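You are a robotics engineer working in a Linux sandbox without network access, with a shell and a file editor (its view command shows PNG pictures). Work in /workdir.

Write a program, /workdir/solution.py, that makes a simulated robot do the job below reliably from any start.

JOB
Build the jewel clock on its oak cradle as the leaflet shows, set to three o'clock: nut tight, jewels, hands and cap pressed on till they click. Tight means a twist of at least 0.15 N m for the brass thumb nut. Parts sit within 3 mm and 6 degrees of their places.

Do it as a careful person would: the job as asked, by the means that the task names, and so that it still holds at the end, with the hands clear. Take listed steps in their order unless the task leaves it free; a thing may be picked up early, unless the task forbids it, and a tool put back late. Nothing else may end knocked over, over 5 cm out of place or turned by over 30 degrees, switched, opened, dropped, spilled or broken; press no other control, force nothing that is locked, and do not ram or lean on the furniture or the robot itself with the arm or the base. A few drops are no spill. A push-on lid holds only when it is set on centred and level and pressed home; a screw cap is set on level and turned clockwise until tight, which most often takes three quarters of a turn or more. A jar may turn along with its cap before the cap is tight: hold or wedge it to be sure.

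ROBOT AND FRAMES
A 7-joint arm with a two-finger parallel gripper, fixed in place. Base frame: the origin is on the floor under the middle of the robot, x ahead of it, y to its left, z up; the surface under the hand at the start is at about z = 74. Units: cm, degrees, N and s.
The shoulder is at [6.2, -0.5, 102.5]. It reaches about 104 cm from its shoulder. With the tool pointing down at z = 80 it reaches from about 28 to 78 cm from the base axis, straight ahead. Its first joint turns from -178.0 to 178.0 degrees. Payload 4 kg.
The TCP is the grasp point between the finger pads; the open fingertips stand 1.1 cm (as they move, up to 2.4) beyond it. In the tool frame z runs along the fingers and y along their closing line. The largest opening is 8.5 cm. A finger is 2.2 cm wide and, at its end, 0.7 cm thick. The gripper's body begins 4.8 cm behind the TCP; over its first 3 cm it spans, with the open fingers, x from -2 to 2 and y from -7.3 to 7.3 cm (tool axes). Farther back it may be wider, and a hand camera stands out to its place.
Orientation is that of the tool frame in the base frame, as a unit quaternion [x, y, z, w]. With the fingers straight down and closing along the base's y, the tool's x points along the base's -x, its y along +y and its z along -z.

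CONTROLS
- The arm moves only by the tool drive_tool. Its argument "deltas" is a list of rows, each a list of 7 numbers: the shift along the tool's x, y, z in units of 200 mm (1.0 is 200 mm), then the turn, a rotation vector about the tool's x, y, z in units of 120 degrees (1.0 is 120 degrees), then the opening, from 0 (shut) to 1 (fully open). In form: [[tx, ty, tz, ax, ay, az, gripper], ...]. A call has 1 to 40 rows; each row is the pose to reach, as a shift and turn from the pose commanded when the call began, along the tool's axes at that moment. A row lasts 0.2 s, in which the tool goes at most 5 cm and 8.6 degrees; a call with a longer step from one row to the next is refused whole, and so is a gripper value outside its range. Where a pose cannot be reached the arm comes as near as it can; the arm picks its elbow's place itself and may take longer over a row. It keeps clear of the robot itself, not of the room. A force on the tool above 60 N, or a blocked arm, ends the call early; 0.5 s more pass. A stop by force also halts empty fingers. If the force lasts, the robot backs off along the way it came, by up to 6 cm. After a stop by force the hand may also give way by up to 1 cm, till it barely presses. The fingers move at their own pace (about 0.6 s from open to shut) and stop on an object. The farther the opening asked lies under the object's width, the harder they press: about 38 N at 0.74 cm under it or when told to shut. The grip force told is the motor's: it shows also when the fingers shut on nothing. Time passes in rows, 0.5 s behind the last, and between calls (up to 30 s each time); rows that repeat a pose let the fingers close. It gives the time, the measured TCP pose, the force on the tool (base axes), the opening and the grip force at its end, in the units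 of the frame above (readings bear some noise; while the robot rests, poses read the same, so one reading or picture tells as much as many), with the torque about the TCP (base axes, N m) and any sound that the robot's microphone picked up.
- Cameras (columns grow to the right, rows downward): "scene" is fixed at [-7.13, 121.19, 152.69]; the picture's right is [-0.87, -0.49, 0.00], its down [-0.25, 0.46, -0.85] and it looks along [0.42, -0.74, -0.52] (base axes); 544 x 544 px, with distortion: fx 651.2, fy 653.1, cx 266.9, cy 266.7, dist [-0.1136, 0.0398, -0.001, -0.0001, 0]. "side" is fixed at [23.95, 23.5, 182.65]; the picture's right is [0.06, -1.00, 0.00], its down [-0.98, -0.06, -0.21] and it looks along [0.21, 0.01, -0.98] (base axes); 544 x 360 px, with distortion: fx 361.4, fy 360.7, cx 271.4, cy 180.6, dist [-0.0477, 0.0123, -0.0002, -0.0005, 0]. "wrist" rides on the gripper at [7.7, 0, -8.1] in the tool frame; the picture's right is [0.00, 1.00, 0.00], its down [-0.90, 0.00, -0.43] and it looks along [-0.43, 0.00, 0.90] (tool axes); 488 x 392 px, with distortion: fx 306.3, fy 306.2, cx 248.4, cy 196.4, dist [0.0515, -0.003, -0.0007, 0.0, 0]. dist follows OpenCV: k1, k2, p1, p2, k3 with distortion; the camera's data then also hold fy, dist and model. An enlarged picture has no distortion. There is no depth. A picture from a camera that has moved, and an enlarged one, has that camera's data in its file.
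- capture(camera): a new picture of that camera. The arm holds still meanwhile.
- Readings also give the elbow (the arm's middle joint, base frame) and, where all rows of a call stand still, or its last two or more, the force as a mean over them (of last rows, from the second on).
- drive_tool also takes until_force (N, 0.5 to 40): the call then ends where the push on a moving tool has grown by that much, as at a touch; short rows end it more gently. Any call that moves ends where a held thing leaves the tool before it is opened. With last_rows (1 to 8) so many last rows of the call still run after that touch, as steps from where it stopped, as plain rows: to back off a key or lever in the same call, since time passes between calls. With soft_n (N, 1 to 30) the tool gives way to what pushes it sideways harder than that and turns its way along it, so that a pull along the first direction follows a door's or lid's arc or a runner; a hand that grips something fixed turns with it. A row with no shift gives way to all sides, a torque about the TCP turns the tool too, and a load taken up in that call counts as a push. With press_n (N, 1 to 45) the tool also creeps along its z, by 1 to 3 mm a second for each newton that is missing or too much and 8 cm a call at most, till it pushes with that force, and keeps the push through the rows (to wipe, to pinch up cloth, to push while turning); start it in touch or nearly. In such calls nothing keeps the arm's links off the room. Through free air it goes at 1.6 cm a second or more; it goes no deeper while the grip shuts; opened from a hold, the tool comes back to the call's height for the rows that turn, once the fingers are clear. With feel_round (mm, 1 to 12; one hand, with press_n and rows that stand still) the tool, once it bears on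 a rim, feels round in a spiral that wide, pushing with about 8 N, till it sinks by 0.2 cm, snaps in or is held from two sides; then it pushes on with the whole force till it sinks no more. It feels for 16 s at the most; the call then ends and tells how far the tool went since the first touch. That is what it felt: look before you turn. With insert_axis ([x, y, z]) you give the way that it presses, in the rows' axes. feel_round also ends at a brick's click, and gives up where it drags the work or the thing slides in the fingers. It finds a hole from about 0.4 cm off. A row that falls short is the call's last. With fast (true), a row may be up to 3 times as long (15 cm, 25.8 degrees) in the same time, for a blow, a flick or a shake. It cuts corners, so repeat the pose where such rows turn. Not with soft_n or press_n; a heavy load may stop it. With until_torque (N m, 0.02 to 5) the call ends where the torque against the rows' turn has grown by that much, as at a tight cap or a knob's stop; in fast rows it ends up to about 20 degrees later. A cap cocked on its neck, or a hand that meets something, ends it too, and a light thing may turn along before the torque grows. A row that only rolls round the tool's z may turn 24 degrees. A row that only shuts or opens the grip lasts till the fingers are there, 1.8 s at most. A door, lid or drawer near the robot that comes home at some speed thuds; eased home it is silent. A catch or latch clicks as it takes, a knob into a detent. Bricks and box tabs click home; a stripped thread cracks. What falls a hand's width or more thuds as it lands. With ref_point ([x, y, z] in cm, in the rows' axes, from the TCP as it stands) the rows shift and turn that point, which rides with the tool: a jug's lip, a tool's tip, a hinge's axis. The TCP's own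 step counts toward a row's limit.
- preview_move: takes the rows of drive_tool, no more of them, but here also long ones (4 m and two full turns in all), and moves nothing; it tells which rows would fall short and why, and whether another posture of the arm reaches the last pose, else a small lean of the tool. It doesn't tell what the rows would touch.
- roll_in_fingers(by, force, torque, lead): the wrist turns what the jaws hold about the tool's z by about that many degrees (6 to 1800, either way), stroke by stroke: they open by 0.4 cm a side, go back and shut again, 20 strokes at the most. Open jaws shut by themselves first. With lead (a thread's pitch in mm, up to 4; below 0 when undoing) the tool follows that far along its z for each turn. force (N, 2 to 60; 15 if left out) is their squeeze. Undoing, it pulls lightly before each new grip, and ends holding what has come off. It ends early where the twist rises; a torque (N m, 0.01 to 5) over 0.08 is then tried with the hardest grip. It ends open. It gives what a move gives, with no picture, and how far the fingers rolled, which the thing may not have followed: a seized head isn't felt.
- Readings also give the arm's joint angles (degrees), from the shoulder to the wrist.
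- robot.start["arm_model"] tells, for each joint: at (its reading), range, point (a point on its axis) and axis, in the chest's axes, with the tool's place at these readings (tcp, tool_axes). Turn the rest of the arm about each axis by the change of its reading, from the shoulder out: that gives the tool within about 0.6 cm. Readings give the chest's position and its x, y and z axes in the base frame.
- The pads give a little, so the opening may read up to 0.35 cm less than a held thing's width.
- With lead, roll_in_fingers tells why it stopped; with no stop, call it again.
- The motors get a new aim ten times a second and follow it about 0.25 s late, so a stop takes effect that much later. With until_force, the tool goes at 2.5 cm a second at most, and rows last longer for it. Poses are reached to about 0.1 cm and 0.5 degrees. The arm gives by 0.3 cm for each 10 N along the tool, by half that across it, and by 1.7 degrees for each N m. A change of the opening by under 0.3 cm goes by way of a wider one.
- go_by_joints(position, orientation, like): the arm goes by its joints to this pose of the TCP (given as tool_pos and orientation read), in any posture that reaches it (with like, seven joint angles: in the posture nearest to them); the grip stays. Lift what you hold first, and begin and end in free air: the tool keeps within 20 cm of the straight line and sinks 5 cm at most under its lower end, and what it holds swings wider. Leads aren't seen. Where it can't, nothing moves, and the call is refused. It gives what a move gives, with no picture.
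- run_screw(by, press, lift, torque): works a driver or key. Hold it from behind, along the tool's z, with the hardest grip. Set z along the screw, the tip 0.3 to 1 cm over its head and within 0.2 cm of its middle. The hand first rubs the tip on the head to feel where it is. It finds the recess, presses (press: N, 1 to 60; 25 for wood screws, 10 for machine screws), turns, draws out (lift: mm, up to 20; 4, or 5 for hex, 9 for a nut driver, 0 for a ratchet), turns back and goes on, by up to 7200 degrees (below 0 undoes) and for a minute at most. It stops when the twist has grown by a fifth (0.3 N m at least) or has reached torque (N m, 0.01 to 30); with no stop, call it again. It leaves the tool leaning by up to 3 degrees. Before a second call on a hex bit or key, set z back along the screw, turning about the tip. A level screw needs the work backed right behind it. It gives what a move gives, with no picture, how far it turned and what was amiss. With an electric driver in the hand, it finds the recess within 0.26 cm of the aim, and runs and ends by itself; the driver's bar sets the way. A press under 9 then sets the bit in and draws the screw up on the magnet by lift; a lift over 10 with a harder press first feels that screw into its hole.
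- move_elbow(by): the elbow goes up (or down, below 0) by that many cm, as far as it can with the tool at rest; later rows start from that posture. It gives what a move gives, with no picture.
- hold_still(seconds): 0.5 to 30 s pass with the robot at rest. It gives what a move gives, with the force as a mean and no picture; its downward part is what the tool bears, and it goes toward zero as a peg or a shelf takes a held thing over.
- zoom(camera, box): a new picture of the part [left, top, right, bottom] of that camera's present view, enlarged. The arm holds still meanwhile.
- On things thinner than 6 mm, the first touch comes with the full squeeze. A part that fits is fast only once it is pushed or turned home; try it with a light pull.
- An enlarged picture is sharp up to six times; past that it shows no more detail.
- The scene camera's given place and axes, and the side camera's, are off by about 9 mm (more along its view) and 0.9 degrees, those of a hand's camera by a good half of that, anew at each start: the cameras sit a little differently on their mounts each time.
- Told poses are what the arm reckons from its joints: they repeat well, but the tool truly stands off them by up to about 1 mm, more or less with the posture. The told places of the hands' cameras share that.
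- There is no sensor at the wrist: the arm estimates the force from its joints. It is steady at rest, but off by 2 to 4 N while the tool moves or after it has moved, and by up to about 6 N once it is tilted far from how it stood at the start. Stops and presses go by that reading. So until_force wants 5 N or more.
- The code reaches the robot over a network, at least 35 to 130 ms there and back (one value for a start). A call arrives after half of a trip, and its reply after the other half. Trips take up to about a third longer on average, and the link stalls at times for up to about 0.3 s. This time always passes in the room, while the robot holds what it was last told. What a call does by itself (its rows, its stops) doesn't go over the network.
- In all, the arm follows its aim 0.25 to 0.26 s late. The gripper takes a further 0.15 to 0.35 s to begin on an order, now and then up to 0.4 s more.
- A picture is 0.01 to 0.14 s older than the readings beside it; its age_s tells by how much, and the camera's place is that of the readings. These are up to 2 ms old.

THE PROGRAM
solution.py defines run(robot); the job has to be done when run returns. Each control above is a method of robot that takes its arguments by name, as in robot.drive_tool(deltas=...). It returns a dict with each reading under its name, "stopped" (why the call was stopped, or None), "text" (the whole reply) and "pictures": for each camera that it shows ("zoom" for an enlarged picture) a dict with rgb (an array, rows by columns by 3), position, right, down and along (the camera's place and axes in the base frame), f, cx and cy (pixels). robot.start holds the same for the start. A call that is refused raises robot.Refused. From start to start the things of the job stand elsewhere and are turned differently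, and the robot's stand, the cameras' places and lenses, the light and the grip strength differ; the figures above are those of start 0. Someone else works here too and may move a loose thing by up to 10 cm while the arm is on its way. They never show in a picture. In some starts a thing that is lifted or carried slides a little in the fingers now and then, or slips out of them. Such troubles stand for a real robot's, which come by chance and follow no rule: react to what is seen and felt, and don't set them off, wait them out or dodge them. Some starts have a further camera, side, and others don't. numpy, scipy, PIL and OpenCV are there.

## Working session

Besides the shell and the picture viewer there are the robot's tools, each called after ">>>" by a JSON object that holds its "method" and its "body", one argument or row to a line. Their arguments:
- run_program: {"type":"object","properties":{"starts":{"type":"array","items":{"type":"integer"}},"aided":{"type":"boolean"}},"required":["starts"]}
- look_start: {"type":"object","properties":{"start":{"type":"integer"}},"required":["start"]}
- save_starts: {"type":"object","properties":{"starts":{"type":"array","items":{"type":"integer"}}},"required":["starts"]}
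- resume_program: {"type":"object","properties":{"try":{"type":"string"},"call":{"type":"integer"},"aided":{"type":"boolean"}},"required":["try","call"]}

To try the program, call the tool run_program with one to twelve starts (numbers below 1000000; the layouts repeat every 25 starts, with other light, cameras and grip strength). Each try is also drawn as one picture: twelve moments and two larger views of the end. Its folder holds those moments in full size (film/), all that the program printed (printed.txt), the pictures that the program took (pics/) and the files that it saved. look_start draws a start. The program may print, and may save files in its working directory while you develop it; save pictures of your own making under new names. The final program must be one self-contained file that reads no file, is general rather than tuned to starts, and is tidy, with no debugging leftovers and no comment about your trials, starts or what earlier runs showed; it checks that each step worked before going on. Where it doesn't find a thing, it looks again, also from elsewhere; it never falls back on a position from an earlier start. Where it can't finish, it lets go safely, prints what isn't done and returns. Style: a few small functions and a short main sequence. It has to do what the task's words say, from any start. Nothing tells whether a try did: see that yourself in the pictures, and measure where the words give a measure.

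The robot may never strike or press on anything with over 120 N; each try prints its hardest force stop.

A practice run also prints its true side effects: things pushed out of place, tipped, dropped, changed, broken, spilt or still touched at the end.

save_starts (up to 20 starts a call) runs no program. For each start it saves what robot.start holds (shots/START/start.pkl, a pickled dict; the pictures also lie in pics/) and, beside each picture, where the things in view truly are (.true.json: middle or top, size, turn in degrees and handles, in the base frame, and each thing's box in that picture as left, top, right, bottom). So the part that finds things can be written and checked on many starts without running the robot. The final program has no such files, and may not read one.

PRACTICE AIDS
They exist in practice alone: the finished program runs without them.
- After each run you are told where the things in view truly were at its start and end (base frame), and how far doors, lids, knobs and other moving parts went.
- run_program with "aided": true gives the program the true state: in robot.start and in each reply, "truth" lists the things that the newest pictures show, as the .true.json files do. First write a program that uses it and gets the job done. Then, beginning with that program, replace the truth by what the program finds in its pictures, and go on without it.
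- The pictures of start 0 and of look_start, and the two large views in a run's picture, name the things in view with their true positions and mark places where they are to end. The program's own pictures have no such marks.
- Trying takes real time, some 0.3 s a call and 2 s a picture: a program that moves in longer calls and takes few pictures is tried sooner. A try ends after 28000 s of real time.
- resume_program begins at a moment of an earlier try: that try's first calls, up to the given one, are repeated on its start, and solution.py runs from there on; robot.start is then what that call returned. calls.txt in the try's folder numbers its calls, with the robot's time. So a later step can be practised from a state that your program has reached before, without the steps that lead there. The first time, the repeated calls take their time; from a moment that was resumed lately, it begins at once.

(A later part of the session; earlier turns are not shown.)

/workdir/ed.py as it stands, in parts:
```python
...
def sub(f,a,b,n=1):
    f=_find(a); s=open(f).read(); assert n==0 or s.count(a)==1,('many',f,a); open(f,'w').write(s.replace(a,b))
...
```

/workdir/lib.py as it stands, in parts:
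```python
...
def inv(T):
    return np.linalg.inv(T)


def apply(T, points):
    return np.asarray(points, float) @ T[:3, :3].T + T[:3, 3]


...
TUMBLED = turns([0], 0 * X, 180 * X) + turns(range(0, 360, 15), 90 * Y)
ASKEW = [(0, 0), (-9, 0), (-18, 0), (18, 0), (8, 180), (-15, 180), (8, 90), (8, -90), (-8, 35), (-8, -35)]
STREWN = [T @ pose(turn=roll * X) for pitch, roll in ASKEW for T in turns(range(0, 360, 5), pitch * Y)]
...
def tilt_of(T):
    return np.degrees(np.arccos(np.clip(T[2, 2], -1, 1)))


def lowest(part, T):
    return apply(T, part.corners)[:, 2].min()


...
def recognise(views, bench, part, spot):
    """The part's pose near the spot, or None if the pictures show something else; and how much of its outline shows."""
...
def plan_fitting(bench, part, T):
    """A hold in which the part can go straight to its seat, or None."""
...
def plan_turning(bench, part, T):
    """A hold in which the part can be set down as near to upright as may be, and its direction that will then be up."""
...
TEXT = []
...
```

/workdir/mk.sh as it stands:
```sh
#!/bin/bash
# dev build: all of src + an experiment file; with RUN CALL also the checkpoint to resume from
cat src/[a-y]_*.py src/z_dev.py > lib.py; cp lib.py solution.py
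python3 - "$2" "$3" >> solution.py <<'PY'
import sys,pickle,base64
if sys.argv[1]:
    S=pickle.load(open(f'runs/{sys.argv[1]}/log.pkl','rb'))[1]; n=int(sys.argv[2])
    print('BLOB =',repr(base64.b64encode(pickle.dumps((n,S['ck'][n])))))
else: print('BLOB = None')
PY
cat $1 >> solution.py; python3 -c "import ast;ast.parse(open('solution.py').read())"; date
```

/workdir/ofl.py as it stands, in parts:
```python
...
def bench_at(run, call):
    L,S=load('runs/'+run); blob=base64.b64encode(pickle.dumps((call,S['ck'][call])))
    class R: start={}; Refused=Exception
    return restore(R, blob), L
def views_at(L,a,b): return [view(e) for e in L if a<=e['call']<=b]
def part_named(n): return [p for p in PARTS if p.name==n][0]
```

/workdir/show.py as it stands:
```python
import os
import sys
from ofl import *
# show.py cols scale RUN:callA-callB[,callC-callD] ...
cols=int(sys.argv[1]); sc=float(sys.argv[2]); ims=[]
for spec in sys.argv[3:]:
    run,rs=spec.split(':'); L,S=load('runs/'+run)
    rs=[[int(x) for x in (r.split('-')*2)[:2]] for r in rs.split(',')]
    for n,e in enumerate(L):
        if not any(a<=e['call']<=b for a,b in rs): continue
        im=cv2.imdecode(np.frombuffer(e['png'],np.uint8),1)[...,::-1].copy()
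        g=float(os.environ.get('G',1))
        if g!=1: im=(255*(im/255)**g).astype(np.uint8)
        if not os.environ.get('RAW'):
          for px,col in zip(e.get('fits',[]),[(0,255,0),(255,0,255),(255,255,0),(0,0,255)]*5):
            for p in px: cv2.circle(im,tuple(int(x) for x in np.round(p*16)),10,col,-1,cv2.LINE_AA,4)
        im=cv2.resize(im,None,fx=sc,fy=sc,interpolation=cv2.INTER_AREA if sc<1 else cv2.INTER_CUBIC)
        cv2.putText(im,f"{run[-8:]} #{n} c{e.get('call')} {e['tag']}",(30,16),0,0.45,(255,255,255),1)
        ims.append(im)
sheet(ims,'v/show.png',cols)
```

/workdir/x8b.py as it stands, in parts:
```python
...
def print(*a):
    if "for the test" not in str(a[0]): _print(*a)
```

>>> {"method": "resume_program", "body": {
  "try": "033_start54",
  "call": 697
}}

```text
start 54: the program ran to its end; ended at 1398 s after 214 calls; force stops 0; side effects: none; picture: runs/034_start54/film.png
truly, at the start (base frame, cm): black clock movement middle [2.8, 67.3, 78.3], turned -137.0 degrees; red rubber ring middle [13.4, 54.4, 76.1], turned -45.0 degrees; cream clock face middle [22.2, 68.9, 75.7], turned -45.0 degrees; silver washer middle [9.2, 58.7, 76.1], turned -45.0 degrees; brass thumb nut middle [-1.7, 73.5, 74.4], turned -159.0 degrees; red jewel middle [32.9, 24.6, 74.8], turned -118.0 degrees; orange jewel middle [56.1, 6.2, 75.7], turned -147.0 degrees; yellow jewel middle [69.7, 27.4, 75.7], turned 126.0 degrees; green jewel middle [61.7, 27.2, 75.7], turned -4.0 degrees; blue jewel middle [41.6, 25.7, 75.7], turned -28.0 degrees; purple jewel middle [50.9, 9.1, 74.8], turned 61.0 degrees; red jewel middle [35.8, 30.0, 75.7], turned 78.0 degrees; orange jewel middle [57.8, 22.2, 75.7], turned -13.0 degrees; yellow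 jewel middle [66.8, 39.2, 75.7], turned 123.0 degrees; green jewel middle [51.3, 55.3, 75.7], turned -81.0 degrees; blue jewel middle [58.5, 9.6, 75.7], turned -105.0 degrees
truly, at the end (base frame, cm): black clock movement middle [39.5, 45.9, 79.2], turned -46.0 degrees; red rubber ring middle [38.9, 45.4, 77.3], turned -48.0 degrees; cream clock face middle [39.5, 45.9, 78.3], turned -45.0 degrees; silver washer middle [38.9, 45.3, 79.3], turned -75.0 degrees; brass thumb nut middle [38.9, 45.3, 79.9], turned 140.0 degrees; red jewel middle [33.9, 40.3, 78.9], turned -165.0 degrees; orange jewel middle [32.0, 43.5, 78.9], turned -59.0 degrees; yellow jewel middle [32.0, 47.1, 78.9], turned 155.0 degrees; green jewel middle [33.9, 50.3, 78.9], turned 30.0 degrees; blue jewel middle [40.7, 38.4, 78.9], turned -15.0 degrees; purple jewel middle [40.7, 52.2, 78.9], turned 15.0 degrees; red jewel middle [43.9, 50.3, 78.9], turned 90.0 degrees; orange jewel middle [45.8, 47.1, 78.9], turned 45.0 degrees; yellow jewel middle [45.8, 43.5, 78.9], turned 180.0 degrees; green jewel middle [43.9, 40.3, 78.9], turned -120.0 degrees; blue jewel middle [37.1, 52.2, 78.9], turned -57.0 degrees
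END the minute hand is nowhere to be seen
```

```bash
cd /workdir && cat runs/034_start54/printed.txt; cut -c1-200 runs/034_start54/trace.txt
```

```text
END the minute hand is nowhere to be seen
[697] == next minute hand 1035.0 J3 -0.5
[697] try 2.5 [ -8.17 -32.17  -1.9 ]
[701] hub 0.72 [0.78 0.24]
[701] recognise minute hand True 0.83 [  -7.85  -31.99   -1.62 -178.06    4.24   11.5 ]
[706] hub 0.75 [0.78 0.24 0.39 0.27]
[706] recognise minute hand True 0.83 [  -7.85  -31.99   -1.63 -178.66    4.15   11.09]
[706] hold none
[706] hold 1.04 5.6 [np.float64(186.2610700918757), 155] -32.16 16.97
[708] above 0.7 [ 0.01  0.02 -0.    0.05  0.01  0.43] [-0.03  0.02  0.02  0.06 -0.01 -0.09]
[711] grip 1.61 21.6
[712] spot 1.19 78.0 [-10.3  -32.36   2.58] 36.51
[714] down F [-1.5, -8.0, -0.2] Tz 0.49 w 1.61 
[716] == turned minute hand 1077.9 J3 -67.0
[716] try 3.14 [ -8.  -32.   -1.9]
[720] hub 0.8 [0.33 0.24]
[720] recognise minute hand False 0.54 [  -7.92  -31.29   -1.9   -45.76 -103.11  110.36]
[725] hub 0.78 [0.34 0.24 0.18 0.17]
[725] recognise minute hand False 0.46 [  -7.91  -31.31   -1.88  -45.24 -102.62  110.23]
[730] try 1.0 [-11.5   29.67  -1.9 ]
[734] hub 0.84 [0.82 0.82]
[734] recognise minute hand False 0.84 [-11.48  30.55  -2.42   1.71  -1.28  -0.22]
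[739] try 0.68 [ -1.   -25.67  -1.9 ]
[743] hub 0.6 [0.74 0.91]
[743] recognise minute hand False 0.6 [ -0.32 -25.41  -2.36 -17.1    8.33 119.25]
[748] try 0.62 [ 20.33 -15.33  -1.9 ]
[752] hub 0.51 [0.36 1.02]
[752] recognise minute hand True 0.58 [ 21.94 -14.55  -1.93  81.57 -27.77 -13.1 ]
[756] hub 0.4 [0.96 1.04 0.48 0.85]
[756] recognise minute hand True 0.54 [ 19.9  -14.02  -3.17  59.87  45.44  77.03]
[778] try 1.18 [-12.    23.83  -1.9 ]
[782] hub 0.86 [0.7  0.79]
[782] recognise minute hand False 0.86 [-11.47  24.52  -2.46   0.02  -1.85   0.1 ]
[787] try 0.68 [12.  -2.  -1.9]
[791] hub 0.45 [0.81 0.82]
[791] recognise minute hand False 0.45 [  9.07  -1.28  -0.94  16.97  27.07 -44.53]
[796] try 0.64 [ -8.67 -31.33  -1.9 ]
[800] hub 0.79 [0.31 0.25]
[800] recognise minute hand False 0.53 [  -7.91  -31.31   -1.87  -44.79 -103.26  109.85]
[805] hub 0.78 [0.31 0.25 0.19 0.19]
[805] recognise minute hand False 0.46 [  -7.9   -31.32   -1.86  -45.79 -102.66  110.39]
[810] try 0.73 [12.    2.83 -1.9 ]
[814] hub 0.47 [0.57 0.78]
[814] recognise minute hand True 0.52 [ 11.68   2.66  -1.74 -75.64 -64.09  84.36]
[819] hub 0.35 [0.94 1.11 0.84 1.14]
[819] recognise minute hand False 0.35 [ 8.49  2.56 -0.51 -3.22 94.94  4.87]
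[841] try 0.47 [20.17 -0.67 -1.9 ]
[845] hub 0.47 [0.94 0.95]
[845] recognise minute hand False 0.47 [  21.56    1.66   -3.06 -120.91    7.45  125.04]
[845] try 0.45 [-16.67   6.67  -1.9 ]
[849] hub 0.33 [0.61 0.7 ]
[849] recognise minute hand True 0.69 [-20.65   6.73  -4.15 -50.19 -52.58  75.3 ]
[856] hub 0.27 [1.01 0.91 0.99 0.85]
[856] recognise minute hand False 0.27 [-16.57   3.66  -1.46  -1.93  96.76   1.02]
[856] try 0.45 [ 19.17 -12.83  -1.9 ]
[860] hub 0.38 [1.   1.02]
[860] recognise minute hand False 0.38 [ 20.7  -14.78  -2.17 -73.79  70.46  70.81]
[860] try 0.44 [-16.67  -3.67  -1.9 ]
[864] hub 0.42 [0.85 0.95]
[864] recognise minute hand False 0.42 [-19.85  -4.39  -0.32  -4.12 105.31   0.6 ]
[881] try 0.77 [12.17  0.5  -1.9 ]
[885] hub 0.45 [1.06 0.93]
[885] recognise minute hand False 0.45 [  9.07   1.19  -1.16  11.87  30.6  -84.08]
[890] try 0.58 [-11.67  23.67  -1.9 ]
[894] hub 0.87 [0.72 0.79]
[894] recognise minute hand False 0.87 [-11.49  24.51  -2.47  -1.94  -0.79 105.53]
[894] try 0.37 [-16.67 -37.33  -1.9 ]
[900] hub 0.5 [1.01 1.1 ]
[900] recognise minute hand False 0.5 [-15.34 -39.14  -3.36  67.7   67.41 -71.4 ]
[900] try 0.36 [ 8.17 -9.5  -1.9 ]
[904] hub 0.4 [0.47 0.85]
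[904] recognise minute hand True 0.48 [ 11.    -8.54  -1.79 -12.27 -43.55  70.41]
[909] hub 0.36 [0.64 0.79 0.44 0.66]
[909] recognise minute hand True 0.54 [ 11.52  -8.69  -1.76 -70.79 -73.92  64.47]
```

```bash
cd /workdir && ls -la --time-style=full-iso runs/034_start54 | head -20; ls -la --time-style=full-iso runs/034_start54/pics | sed -n '1,8p;$p'; for r in runs/03[0-4]*; do echo $r $(stat -c %y $r/film.png | cut -c12-19) $(wc -l < $r/calls.txt); done; nproc; uptime; G=0.7 python3 show.py 3 0.7 034_start54:706-726
```

```text
total 22676
drwxr-xr-x  4 agent agent     4096 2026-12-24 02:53:32.244695325 +0000 .
drwxr-xr-x 92 agent agent     4096 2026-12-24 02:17:53.440605113 +0000 ..
-rw-r--r--  1 agent agent    19544 1970-01-01 00:00:00.000000000 +0000 calls.txt
drwxr-xr-x  2 agent agent     4096 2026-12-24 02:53:32.224695324 +0000 film
-rw-r--r--  1 agent agent  1114089 1970-01-01 00:00:00.000000000 +0000 film.png
-rw-r--r--  1 agent agent 21911885 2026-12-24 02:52:28.800692649 +0000 log.pkl
drwxr-xr-x  2 agent agent     4096 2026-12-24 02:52:20.113549489 +0000 pics
-rw-r--r--  1 agent agent       42 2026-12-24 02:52:23.724692435 +0000 printed.txt
-rw-r--r--  1 agent agent   143611 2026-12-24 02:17:53.443332502 +0000 solution.py
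-rw-r--r--  1 agent agent     3736 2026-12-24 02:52:28.803047294 +0000 trace.txt
total 21676
drwxr-xr-x 2 agent agent   4096 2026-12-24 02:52:20.113549489 +0000 .
drwxr-xr-x 4 agent agent   4096 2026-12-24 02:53:32.244695325 +0000 ..
-rw-r--r-- 1 agent agent    197 1970-01-01 00:00:00.000000000 +0000 755_zoom.json
-rw-r--r-- 1 agent agent 202303 1970-01-01 00:00:00.000000000 +0000 755_zoom.png
-rw-r--r-- 1 agent agent    197 1970-01-01 00:00:00.000000000 +0000 757_zoom.json
-rw-r--r-- 1 agent agent 197954 1970-01-01 00:00:00.000000000 +0000 757_zoom.png
-rw-r--r-- 1 agent agent    196 1970-01-01 00:00:00.000000000 +0000 759_zoom.json
-rw-r--r-- 1 agent agent 230632 1970-01-01 00:00:00.000000000 +0000 970_zoom.png
runs/030_start31 00:00:00 877
runs/031_start26 00:00:00 594
runs/031_start28 00:00:00 624
runs/031_start29 00:00:00 576
runs/031_start30 00:00:00 683
runs/031_start31 00:00:00 717
runs/031_start32 00:00:00 636
runs/031_start35 00:00:00 557
runs/031_start37 00:00:00 613
runs/032_start28 00:00:00 385
runs/032_start31 00:00:00 411
runs/032_start32 00:00:00 369
runs/032_start35 00:00:00 380
runs/033_start25 00:00:00 872
runs/033_start33 00:00:00 744
runs/033_start36 00:00:00 793
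runs/033_start51 00:00:00 690
runs/033_start54 00:00:00 967
runs/033_start56 00:00:00 964
runs/034_start54 00:00:00 911
2
 02:54:04 up 17:06,  0 users,  load average: 0.02, 0.07, 0.13
```

View /workdir/v/show.png

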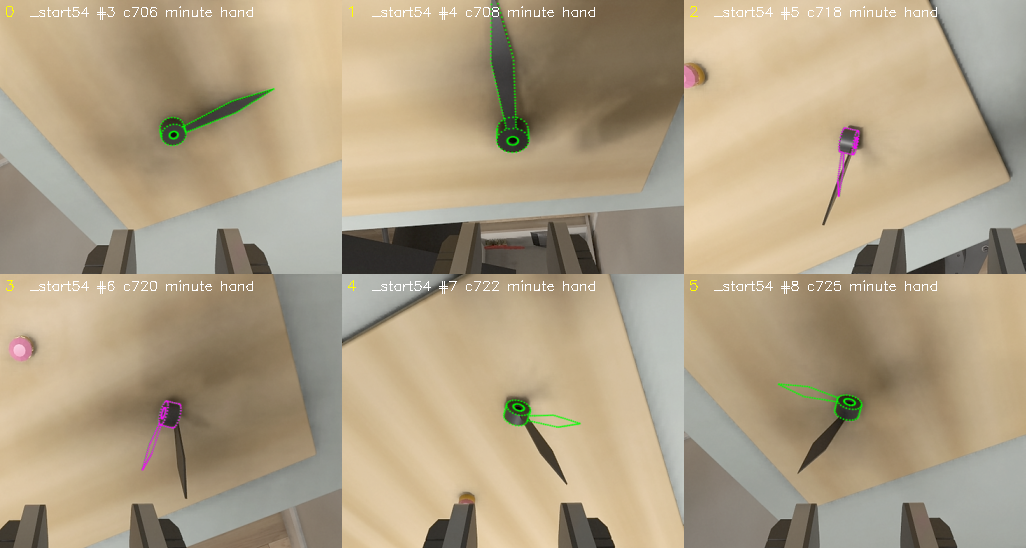

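```bash
cd /workdir && for r in runs/02[89]* runs/03[0-4]*; do echo $r start $(stat -c %y $r/solution.py | cut -c12-19) end $(stat -c %y $r/log.pkl | cut -c12-19) film $(stat -c %y $r/film | cut -c12-19) $(wc -l < $r/calls.txt) $(ls $r/pics | wc -l); done
```

```text
runs/028_start27 start 21:19:17 end 21:29:01 film 21:29:27 287 248
runs/028_start31 start 21:19:17 end 21:59:57 film 22:01:30 1063 690
runs/028_start34 start 21:19:17 end 21:21:47 film 21:22:22 73 44
runs/028_start37 start 21:19:17 end 21:21:53 film 21:22:24 72 44
runs/029_start31 start 22:05:24 end 22:26:09 film 22:26:38 517 8
runs/030_start31 start 23:35:05 end 00:02:29 film 00:03:51 877 42
runs/031_start26 start 00:07:41 end 00:30:22 film 00:31:16 594 310
runs/031_start28 start 00:07:36 end 00:32:03 film 00:32:52 624 328
runs/031_start29 start 00:06:25 end 00:31:23 film 00:32:06 576 298
runs/031_start30 start 00:06:30 end 00:34:27 film 00:35:12 683 358
runs/031_start31 start 00:06:31 end 00:39:19 film 00:40:15 717 392
runs/031_start32 start 00:07:37 end 00:32:40 film 00:33:33 636 332
runs/031_start35 start 00:07:33 end 00:29:04 film 00:29:49 557 292
runs/031_start37 start 00:06:30 end 00:34:23 film 00:35:09 613 324
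runs/032_start28 start 00:43:16 end 01:01:29 film 01:01:54 385 134
runs/032_start31 start 00:43:17 end 01:01:40 film 01:02:06 411 170
runs/032_start32 start 00:43:16 end 01:02:34 film 01:02:59 369 122
runs/032_start35 start 00:43:17 end 01:01:22 film 01:01:46 380 138
runs/033_start25 start 01:05:01 end 01:40:30 film 01:41:23 872 488
runs/033_start33 start 01:04:33 end 01:37:43 film 01:38:31 744 360
runs/033_start36 start 01:04:33 end 01:41:02 film 01:41:54 793 358
runs/033_start51 start 01:05:04 end 01:35:27 film 01:36:23 690 294
runs/033_start54 start 01:04:31 end 01:51:27 film 01:52:50 967 452
runs/033_start56 start 01:04:33 end 01:46:04 film 01:47:27 964 480
runs/034_start54 start 02:17:53 end 02:52:28 film 02:53:32 911 182
```

```bash
cd /workdir && cat ofl.py ed.py t24.py
```

```text
from lib import *
import pickle, glob, json
def load(folder):
    L,S=pickle.load(open(folder+'/log.pkl','rb'))
    return L,S
def view(e):
    p=dict(e['picture']); p['rgb']=cv2.imdecode(np.frombuffer(e['png'],np.uint8),1)
    v=View(p,e['mount'],e['fix'],e['width']); LOG.clear(); v.tag=e['tag']; return v
def bgr(v): return np.ascontiguousarray(v.rgb[...,::-1])
def sheet(ims,out,cols=3,scale=1):
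    ims=[cv2.resize(i,None,fx=scale,fy=scale,interpolation=cv2.INTER_AREA if scale<1 else cv2.INTER_CUBIC) for i in ims]
    H=max(i.shape[0] for i in ims); W=max(i.shape[1] for i in ims); rows=(len(ims)+cols-1)//cols
    M=np.zeros((rows*H,cols*W,3),np.uint8)
    for k,i in enumerate(ims):
        r,c=divmod(k,cols); M[r*H:r*H+i.shape[0],c*W:c*W+i.shape[1]]=i
        cv2.putText(M,str(k),(c*W+4,r*H+16),0,0.5,(0,255,255),1)
    cv2.imwrite(out,M)
def draw(im,v,shape,T,col=(0,255,0)):
    _,px,_,_=v.outline(shape,T)
    for p in px: cv2.circle(im,tuple(np.round(p*16).astype(int)),8,col,-1,cv2.LINE_AA,4)
    return im
def bench_at(run, call):
    L,S=load('runs/'+run); blob=base64.b64encode(pickle.dumps((call,S['ck'][call])))
    class R: start={}; Refused=Exception
    return restore(R, blob), L
def views_at(L,a,b): return [view(e) for e in L if a<=e['call']<=b]
def part_named(n): return [p for p in PARTS if p.name==n][0]
import glob
def _find(a):
    fs=[f for f in sorted(glob.glob('src/*.py')) if a in open(f).read()]
    assert len(fs)==1,(fs,a); return fs[0]
def sub(f,a,b,n=1):
    f=_find(a); s=open(f).read(); assert n==0 or s.count(a)==1,('many',f,a); open(f,'w').write(s.replace(a,b))
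def between(f,a,b,new):
    f=_find(a); s=open(f).read(); i=s.index(a); j=s.index(b,i+1) if b else len(s); open(f,'w').write(s[:i]+new+s[j:])
from ofl import *
import lib, sys
runs=['033_start25','031_start26','028_start27','031_start28','031_start29','031_start30','031_start31','031_start32','033_start33','028_start34','031_start35','033_start36','031_start37']
rng=np.random.default_rng(int(sys.argv[1])); N=int(sys.argv[2])
W={}
def pick(bench,part,T,G,width=0,twist=0):
    bench.arm.at=T@G; bench.part=part; bench.held=inv(G); bench.leaflet=LEAFLET
def laid(part,T,floor):
    rest=round(tilt_of(T)/90)*90
    if part.turns is FLAT and tilt_of(T)<45: rest=0
    if part.kind=='hand' and T[2,0]>0.6: rest=0 if tilt_of(T)<80 else 180 if tilt_of(T)>104 else 90
    c=apply(T,part.middle)
    T=nudged(T,turn=swing(T[:3,2],unit(T[:3,2]*(1,1,0)) if rest==90 else Z if rest==0 else -Z))
    if part.kind=='hand' and rest==90:   # the blade comes down
        x=unit(np.cross(T[:3,2],Z)); x=x if x@T[:3,0]>0 else -x
        T=nudged(T,turn=swing(T[:3,0],x))
    T=nudged(T,c-apply(T,part.middle))
    return nudged(T,(floor-lowest(part,T))*Z)
def set_down(bench,up=Z):
    up=bench.held[:3,:3]@up
    tool=free_spot(bench,np.clip(np.degrees(np.arctan2(up[0],-up[2])),LEANS[0], STEEPEST if bench.part.kind == 'hand' else LEANS[1]))
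    T=laid(bench.part,tool@bench.held,bench.frame[2,3]+BOARD_Z)
    bench.parked.append(apply(T,bench.part.middle))
    W['T']=nudged(T,np.r_[rng.normal(0,0.5,2),0],rng.normal(0,10)*Z); bench.part=None; bench.arm.at=tool
lib.pick=pick; lib.set_down=set_down; lib.mount=lambda b:None; lib.secure=lambda b,p:None
def find(b,p):
    b.look_at(apply(W['T'],p.middle),min(p.radius+2.2,12.5)); return W['T']
lib.find=find; Bench.picture_from=lambda *a:None
cache_={}
for r in runs:
    L,S=load('runs/'+r); cache_[r]=S['ck']
class R: start={}; Refused=Exception
bad=0; steps=[]
for k in range(N):
    r=runs[k%13]; ck=cache_[r]
    opts=[c for c in ck if ck[c]['name'].startswith('next')]
    w=np.array([0.4 if 'jewel' in ck[c]['name'] else 1.5 if 'hand' in ck[c]['name'] else 1 for c in opts]); c=int(rng.choice(opts,p=w/w.sum()))
    b=restore(R,base64.b64encode(pickle.dumps((c,ck[c])))); p=b.todo[0]
    if p.shape is FACE: continue
    for _ in range(100):
        x,y=rng.uniform(-18,21),rng.uniform(-50,40)
        if rng.random()<0.3: x,y=rng.uniform(-12,13),rng.uniform(-13,13)
        spot=apply(b.frame,(x,y,0)); rad=np.hypot(x,y)
        floor=BOARD_Z if abs(x)<16 and abs(y)<40 else BENCH_Z
        if -9.2<x<11.2 and abs(y)<9.2: floor=0.6 if b.has(FACE) and rad<9 else 0
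        tilt=rng.choice([0,90,180]) if p.turns is not FLAT and p.shape is not MOVEMENT else rng.choice([0,0,90])
        T=pose(spot,rng.uniform(0,360)*Z)@pose(turn=tilt*X)
        T=nudged(T,(b.frame[2,3]+floor-lowest(p,T))*Z)
        po=b.posts(); po=po[po[:,3]>b.frame[2,3]+floor+0.05]
        pts=apply(T,p.shape.points)
        if (norm(pts[:,None,:2]-po[:,:2])-po[:,2]).min()>0 and gaps_to_blocks(apply(inv(b.frame),pts),np.r_[FURNITURE,CRADLE_BLOCK]).min()>-0.05 and norm((spot-SHOULDER)[:2])<84: break
    W['T']=T; TEXT.clear(); t=time.time(); res='LOOP'
    try:
        for n in range(6):
            if attempt(b,p,False): res='ok'; break
    except Trouble as e: res=str(e)
    steps.append((tilt,n))
    if res!='ok' or n>tilt/90+1:
        bad+=res!='ok'; print(k,r,c,p.name,'at',round(x,1),round(y,1),'d',round(norm((spot-SHOULDER)[:2])),'tilt',tilt,'floor',floor,res,n,round(time.time()-t,1),flush=True)
        if res=='LOOP': print('   '+'\n   '.join(TEXT[:6]))
print('bad',bad,'of',len(steps),{t:np.bincount([n for a,n in steps if a==t]).tolist() for t in (0,90,180)})
```

```bash
cd /workdir && python3 - <<'E'
from ed import *
sub('',"ASKEW = [(0, 0), (-9, 0), (-18, 0), (18, 0), (8, 180), (-15, 180), (8, 90), (8, -90), (-8, 35), (-8, -35)]",
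"ASKEW = [(0, 0), (-9, 0), (-18, 0), (18, 0), (8, 180), (-15, 180), (-8, 35), (-8, -35), *product((8, -22, -67), (90, -90))]")
E
./mk.sh x0.py; cat > t26.py <<'E'
from ofl import *
import time
b,L=bench_at('034_start54',716); p=part_named('minute hand')
for a,c in [(717,720),(717,725)]:
    V=views_at(L,a,c); t=time.time()
    T,share=recognise(V,b,p,apply(b.frame,(-8,-32,-1.9))); print(TEXT[-1],time.time()-t)
print(tilt_of(T),T[:3,0], lowest(p,T)-b.frame[2,3])
print(plan_fitting(b,p,T)); G,up=plan_turning(b,p,T); print(TEXT[-2:],up)
b.part=p;b.held=inv(G); u=b.held[:3,:3]@up; print(np.degrees(np.arctan2(u[0],-u[2])))
E
python3 t26.py
```

```text
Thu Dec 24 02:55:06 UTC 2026
[716] recognise minute hand True 0.79 [  -8.42  -31.91   -1.76  -95.51  -63.08 -115.91] 2.2926218509674072
[716] recognise minute hand True 0.79 [  -8.45  -31.96   -1.86  -91.75  -69.2  -110.47] 4.541507959365845
90.00019123336023 [-0.38 -0.04  0.92] -2.6001312670445316
None
['[716] hold none', '[716] hold 0.86 2.58 [np.float64(202.3372996725527), 75] -15.0 75.67'] [0.32 0.13 0.94]
55.00000000000001
```

```bash
cd /workdir && cp -r src old/src_035 && ./mk.sh x0.py
```

```text
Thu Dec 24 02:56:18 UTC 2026
```

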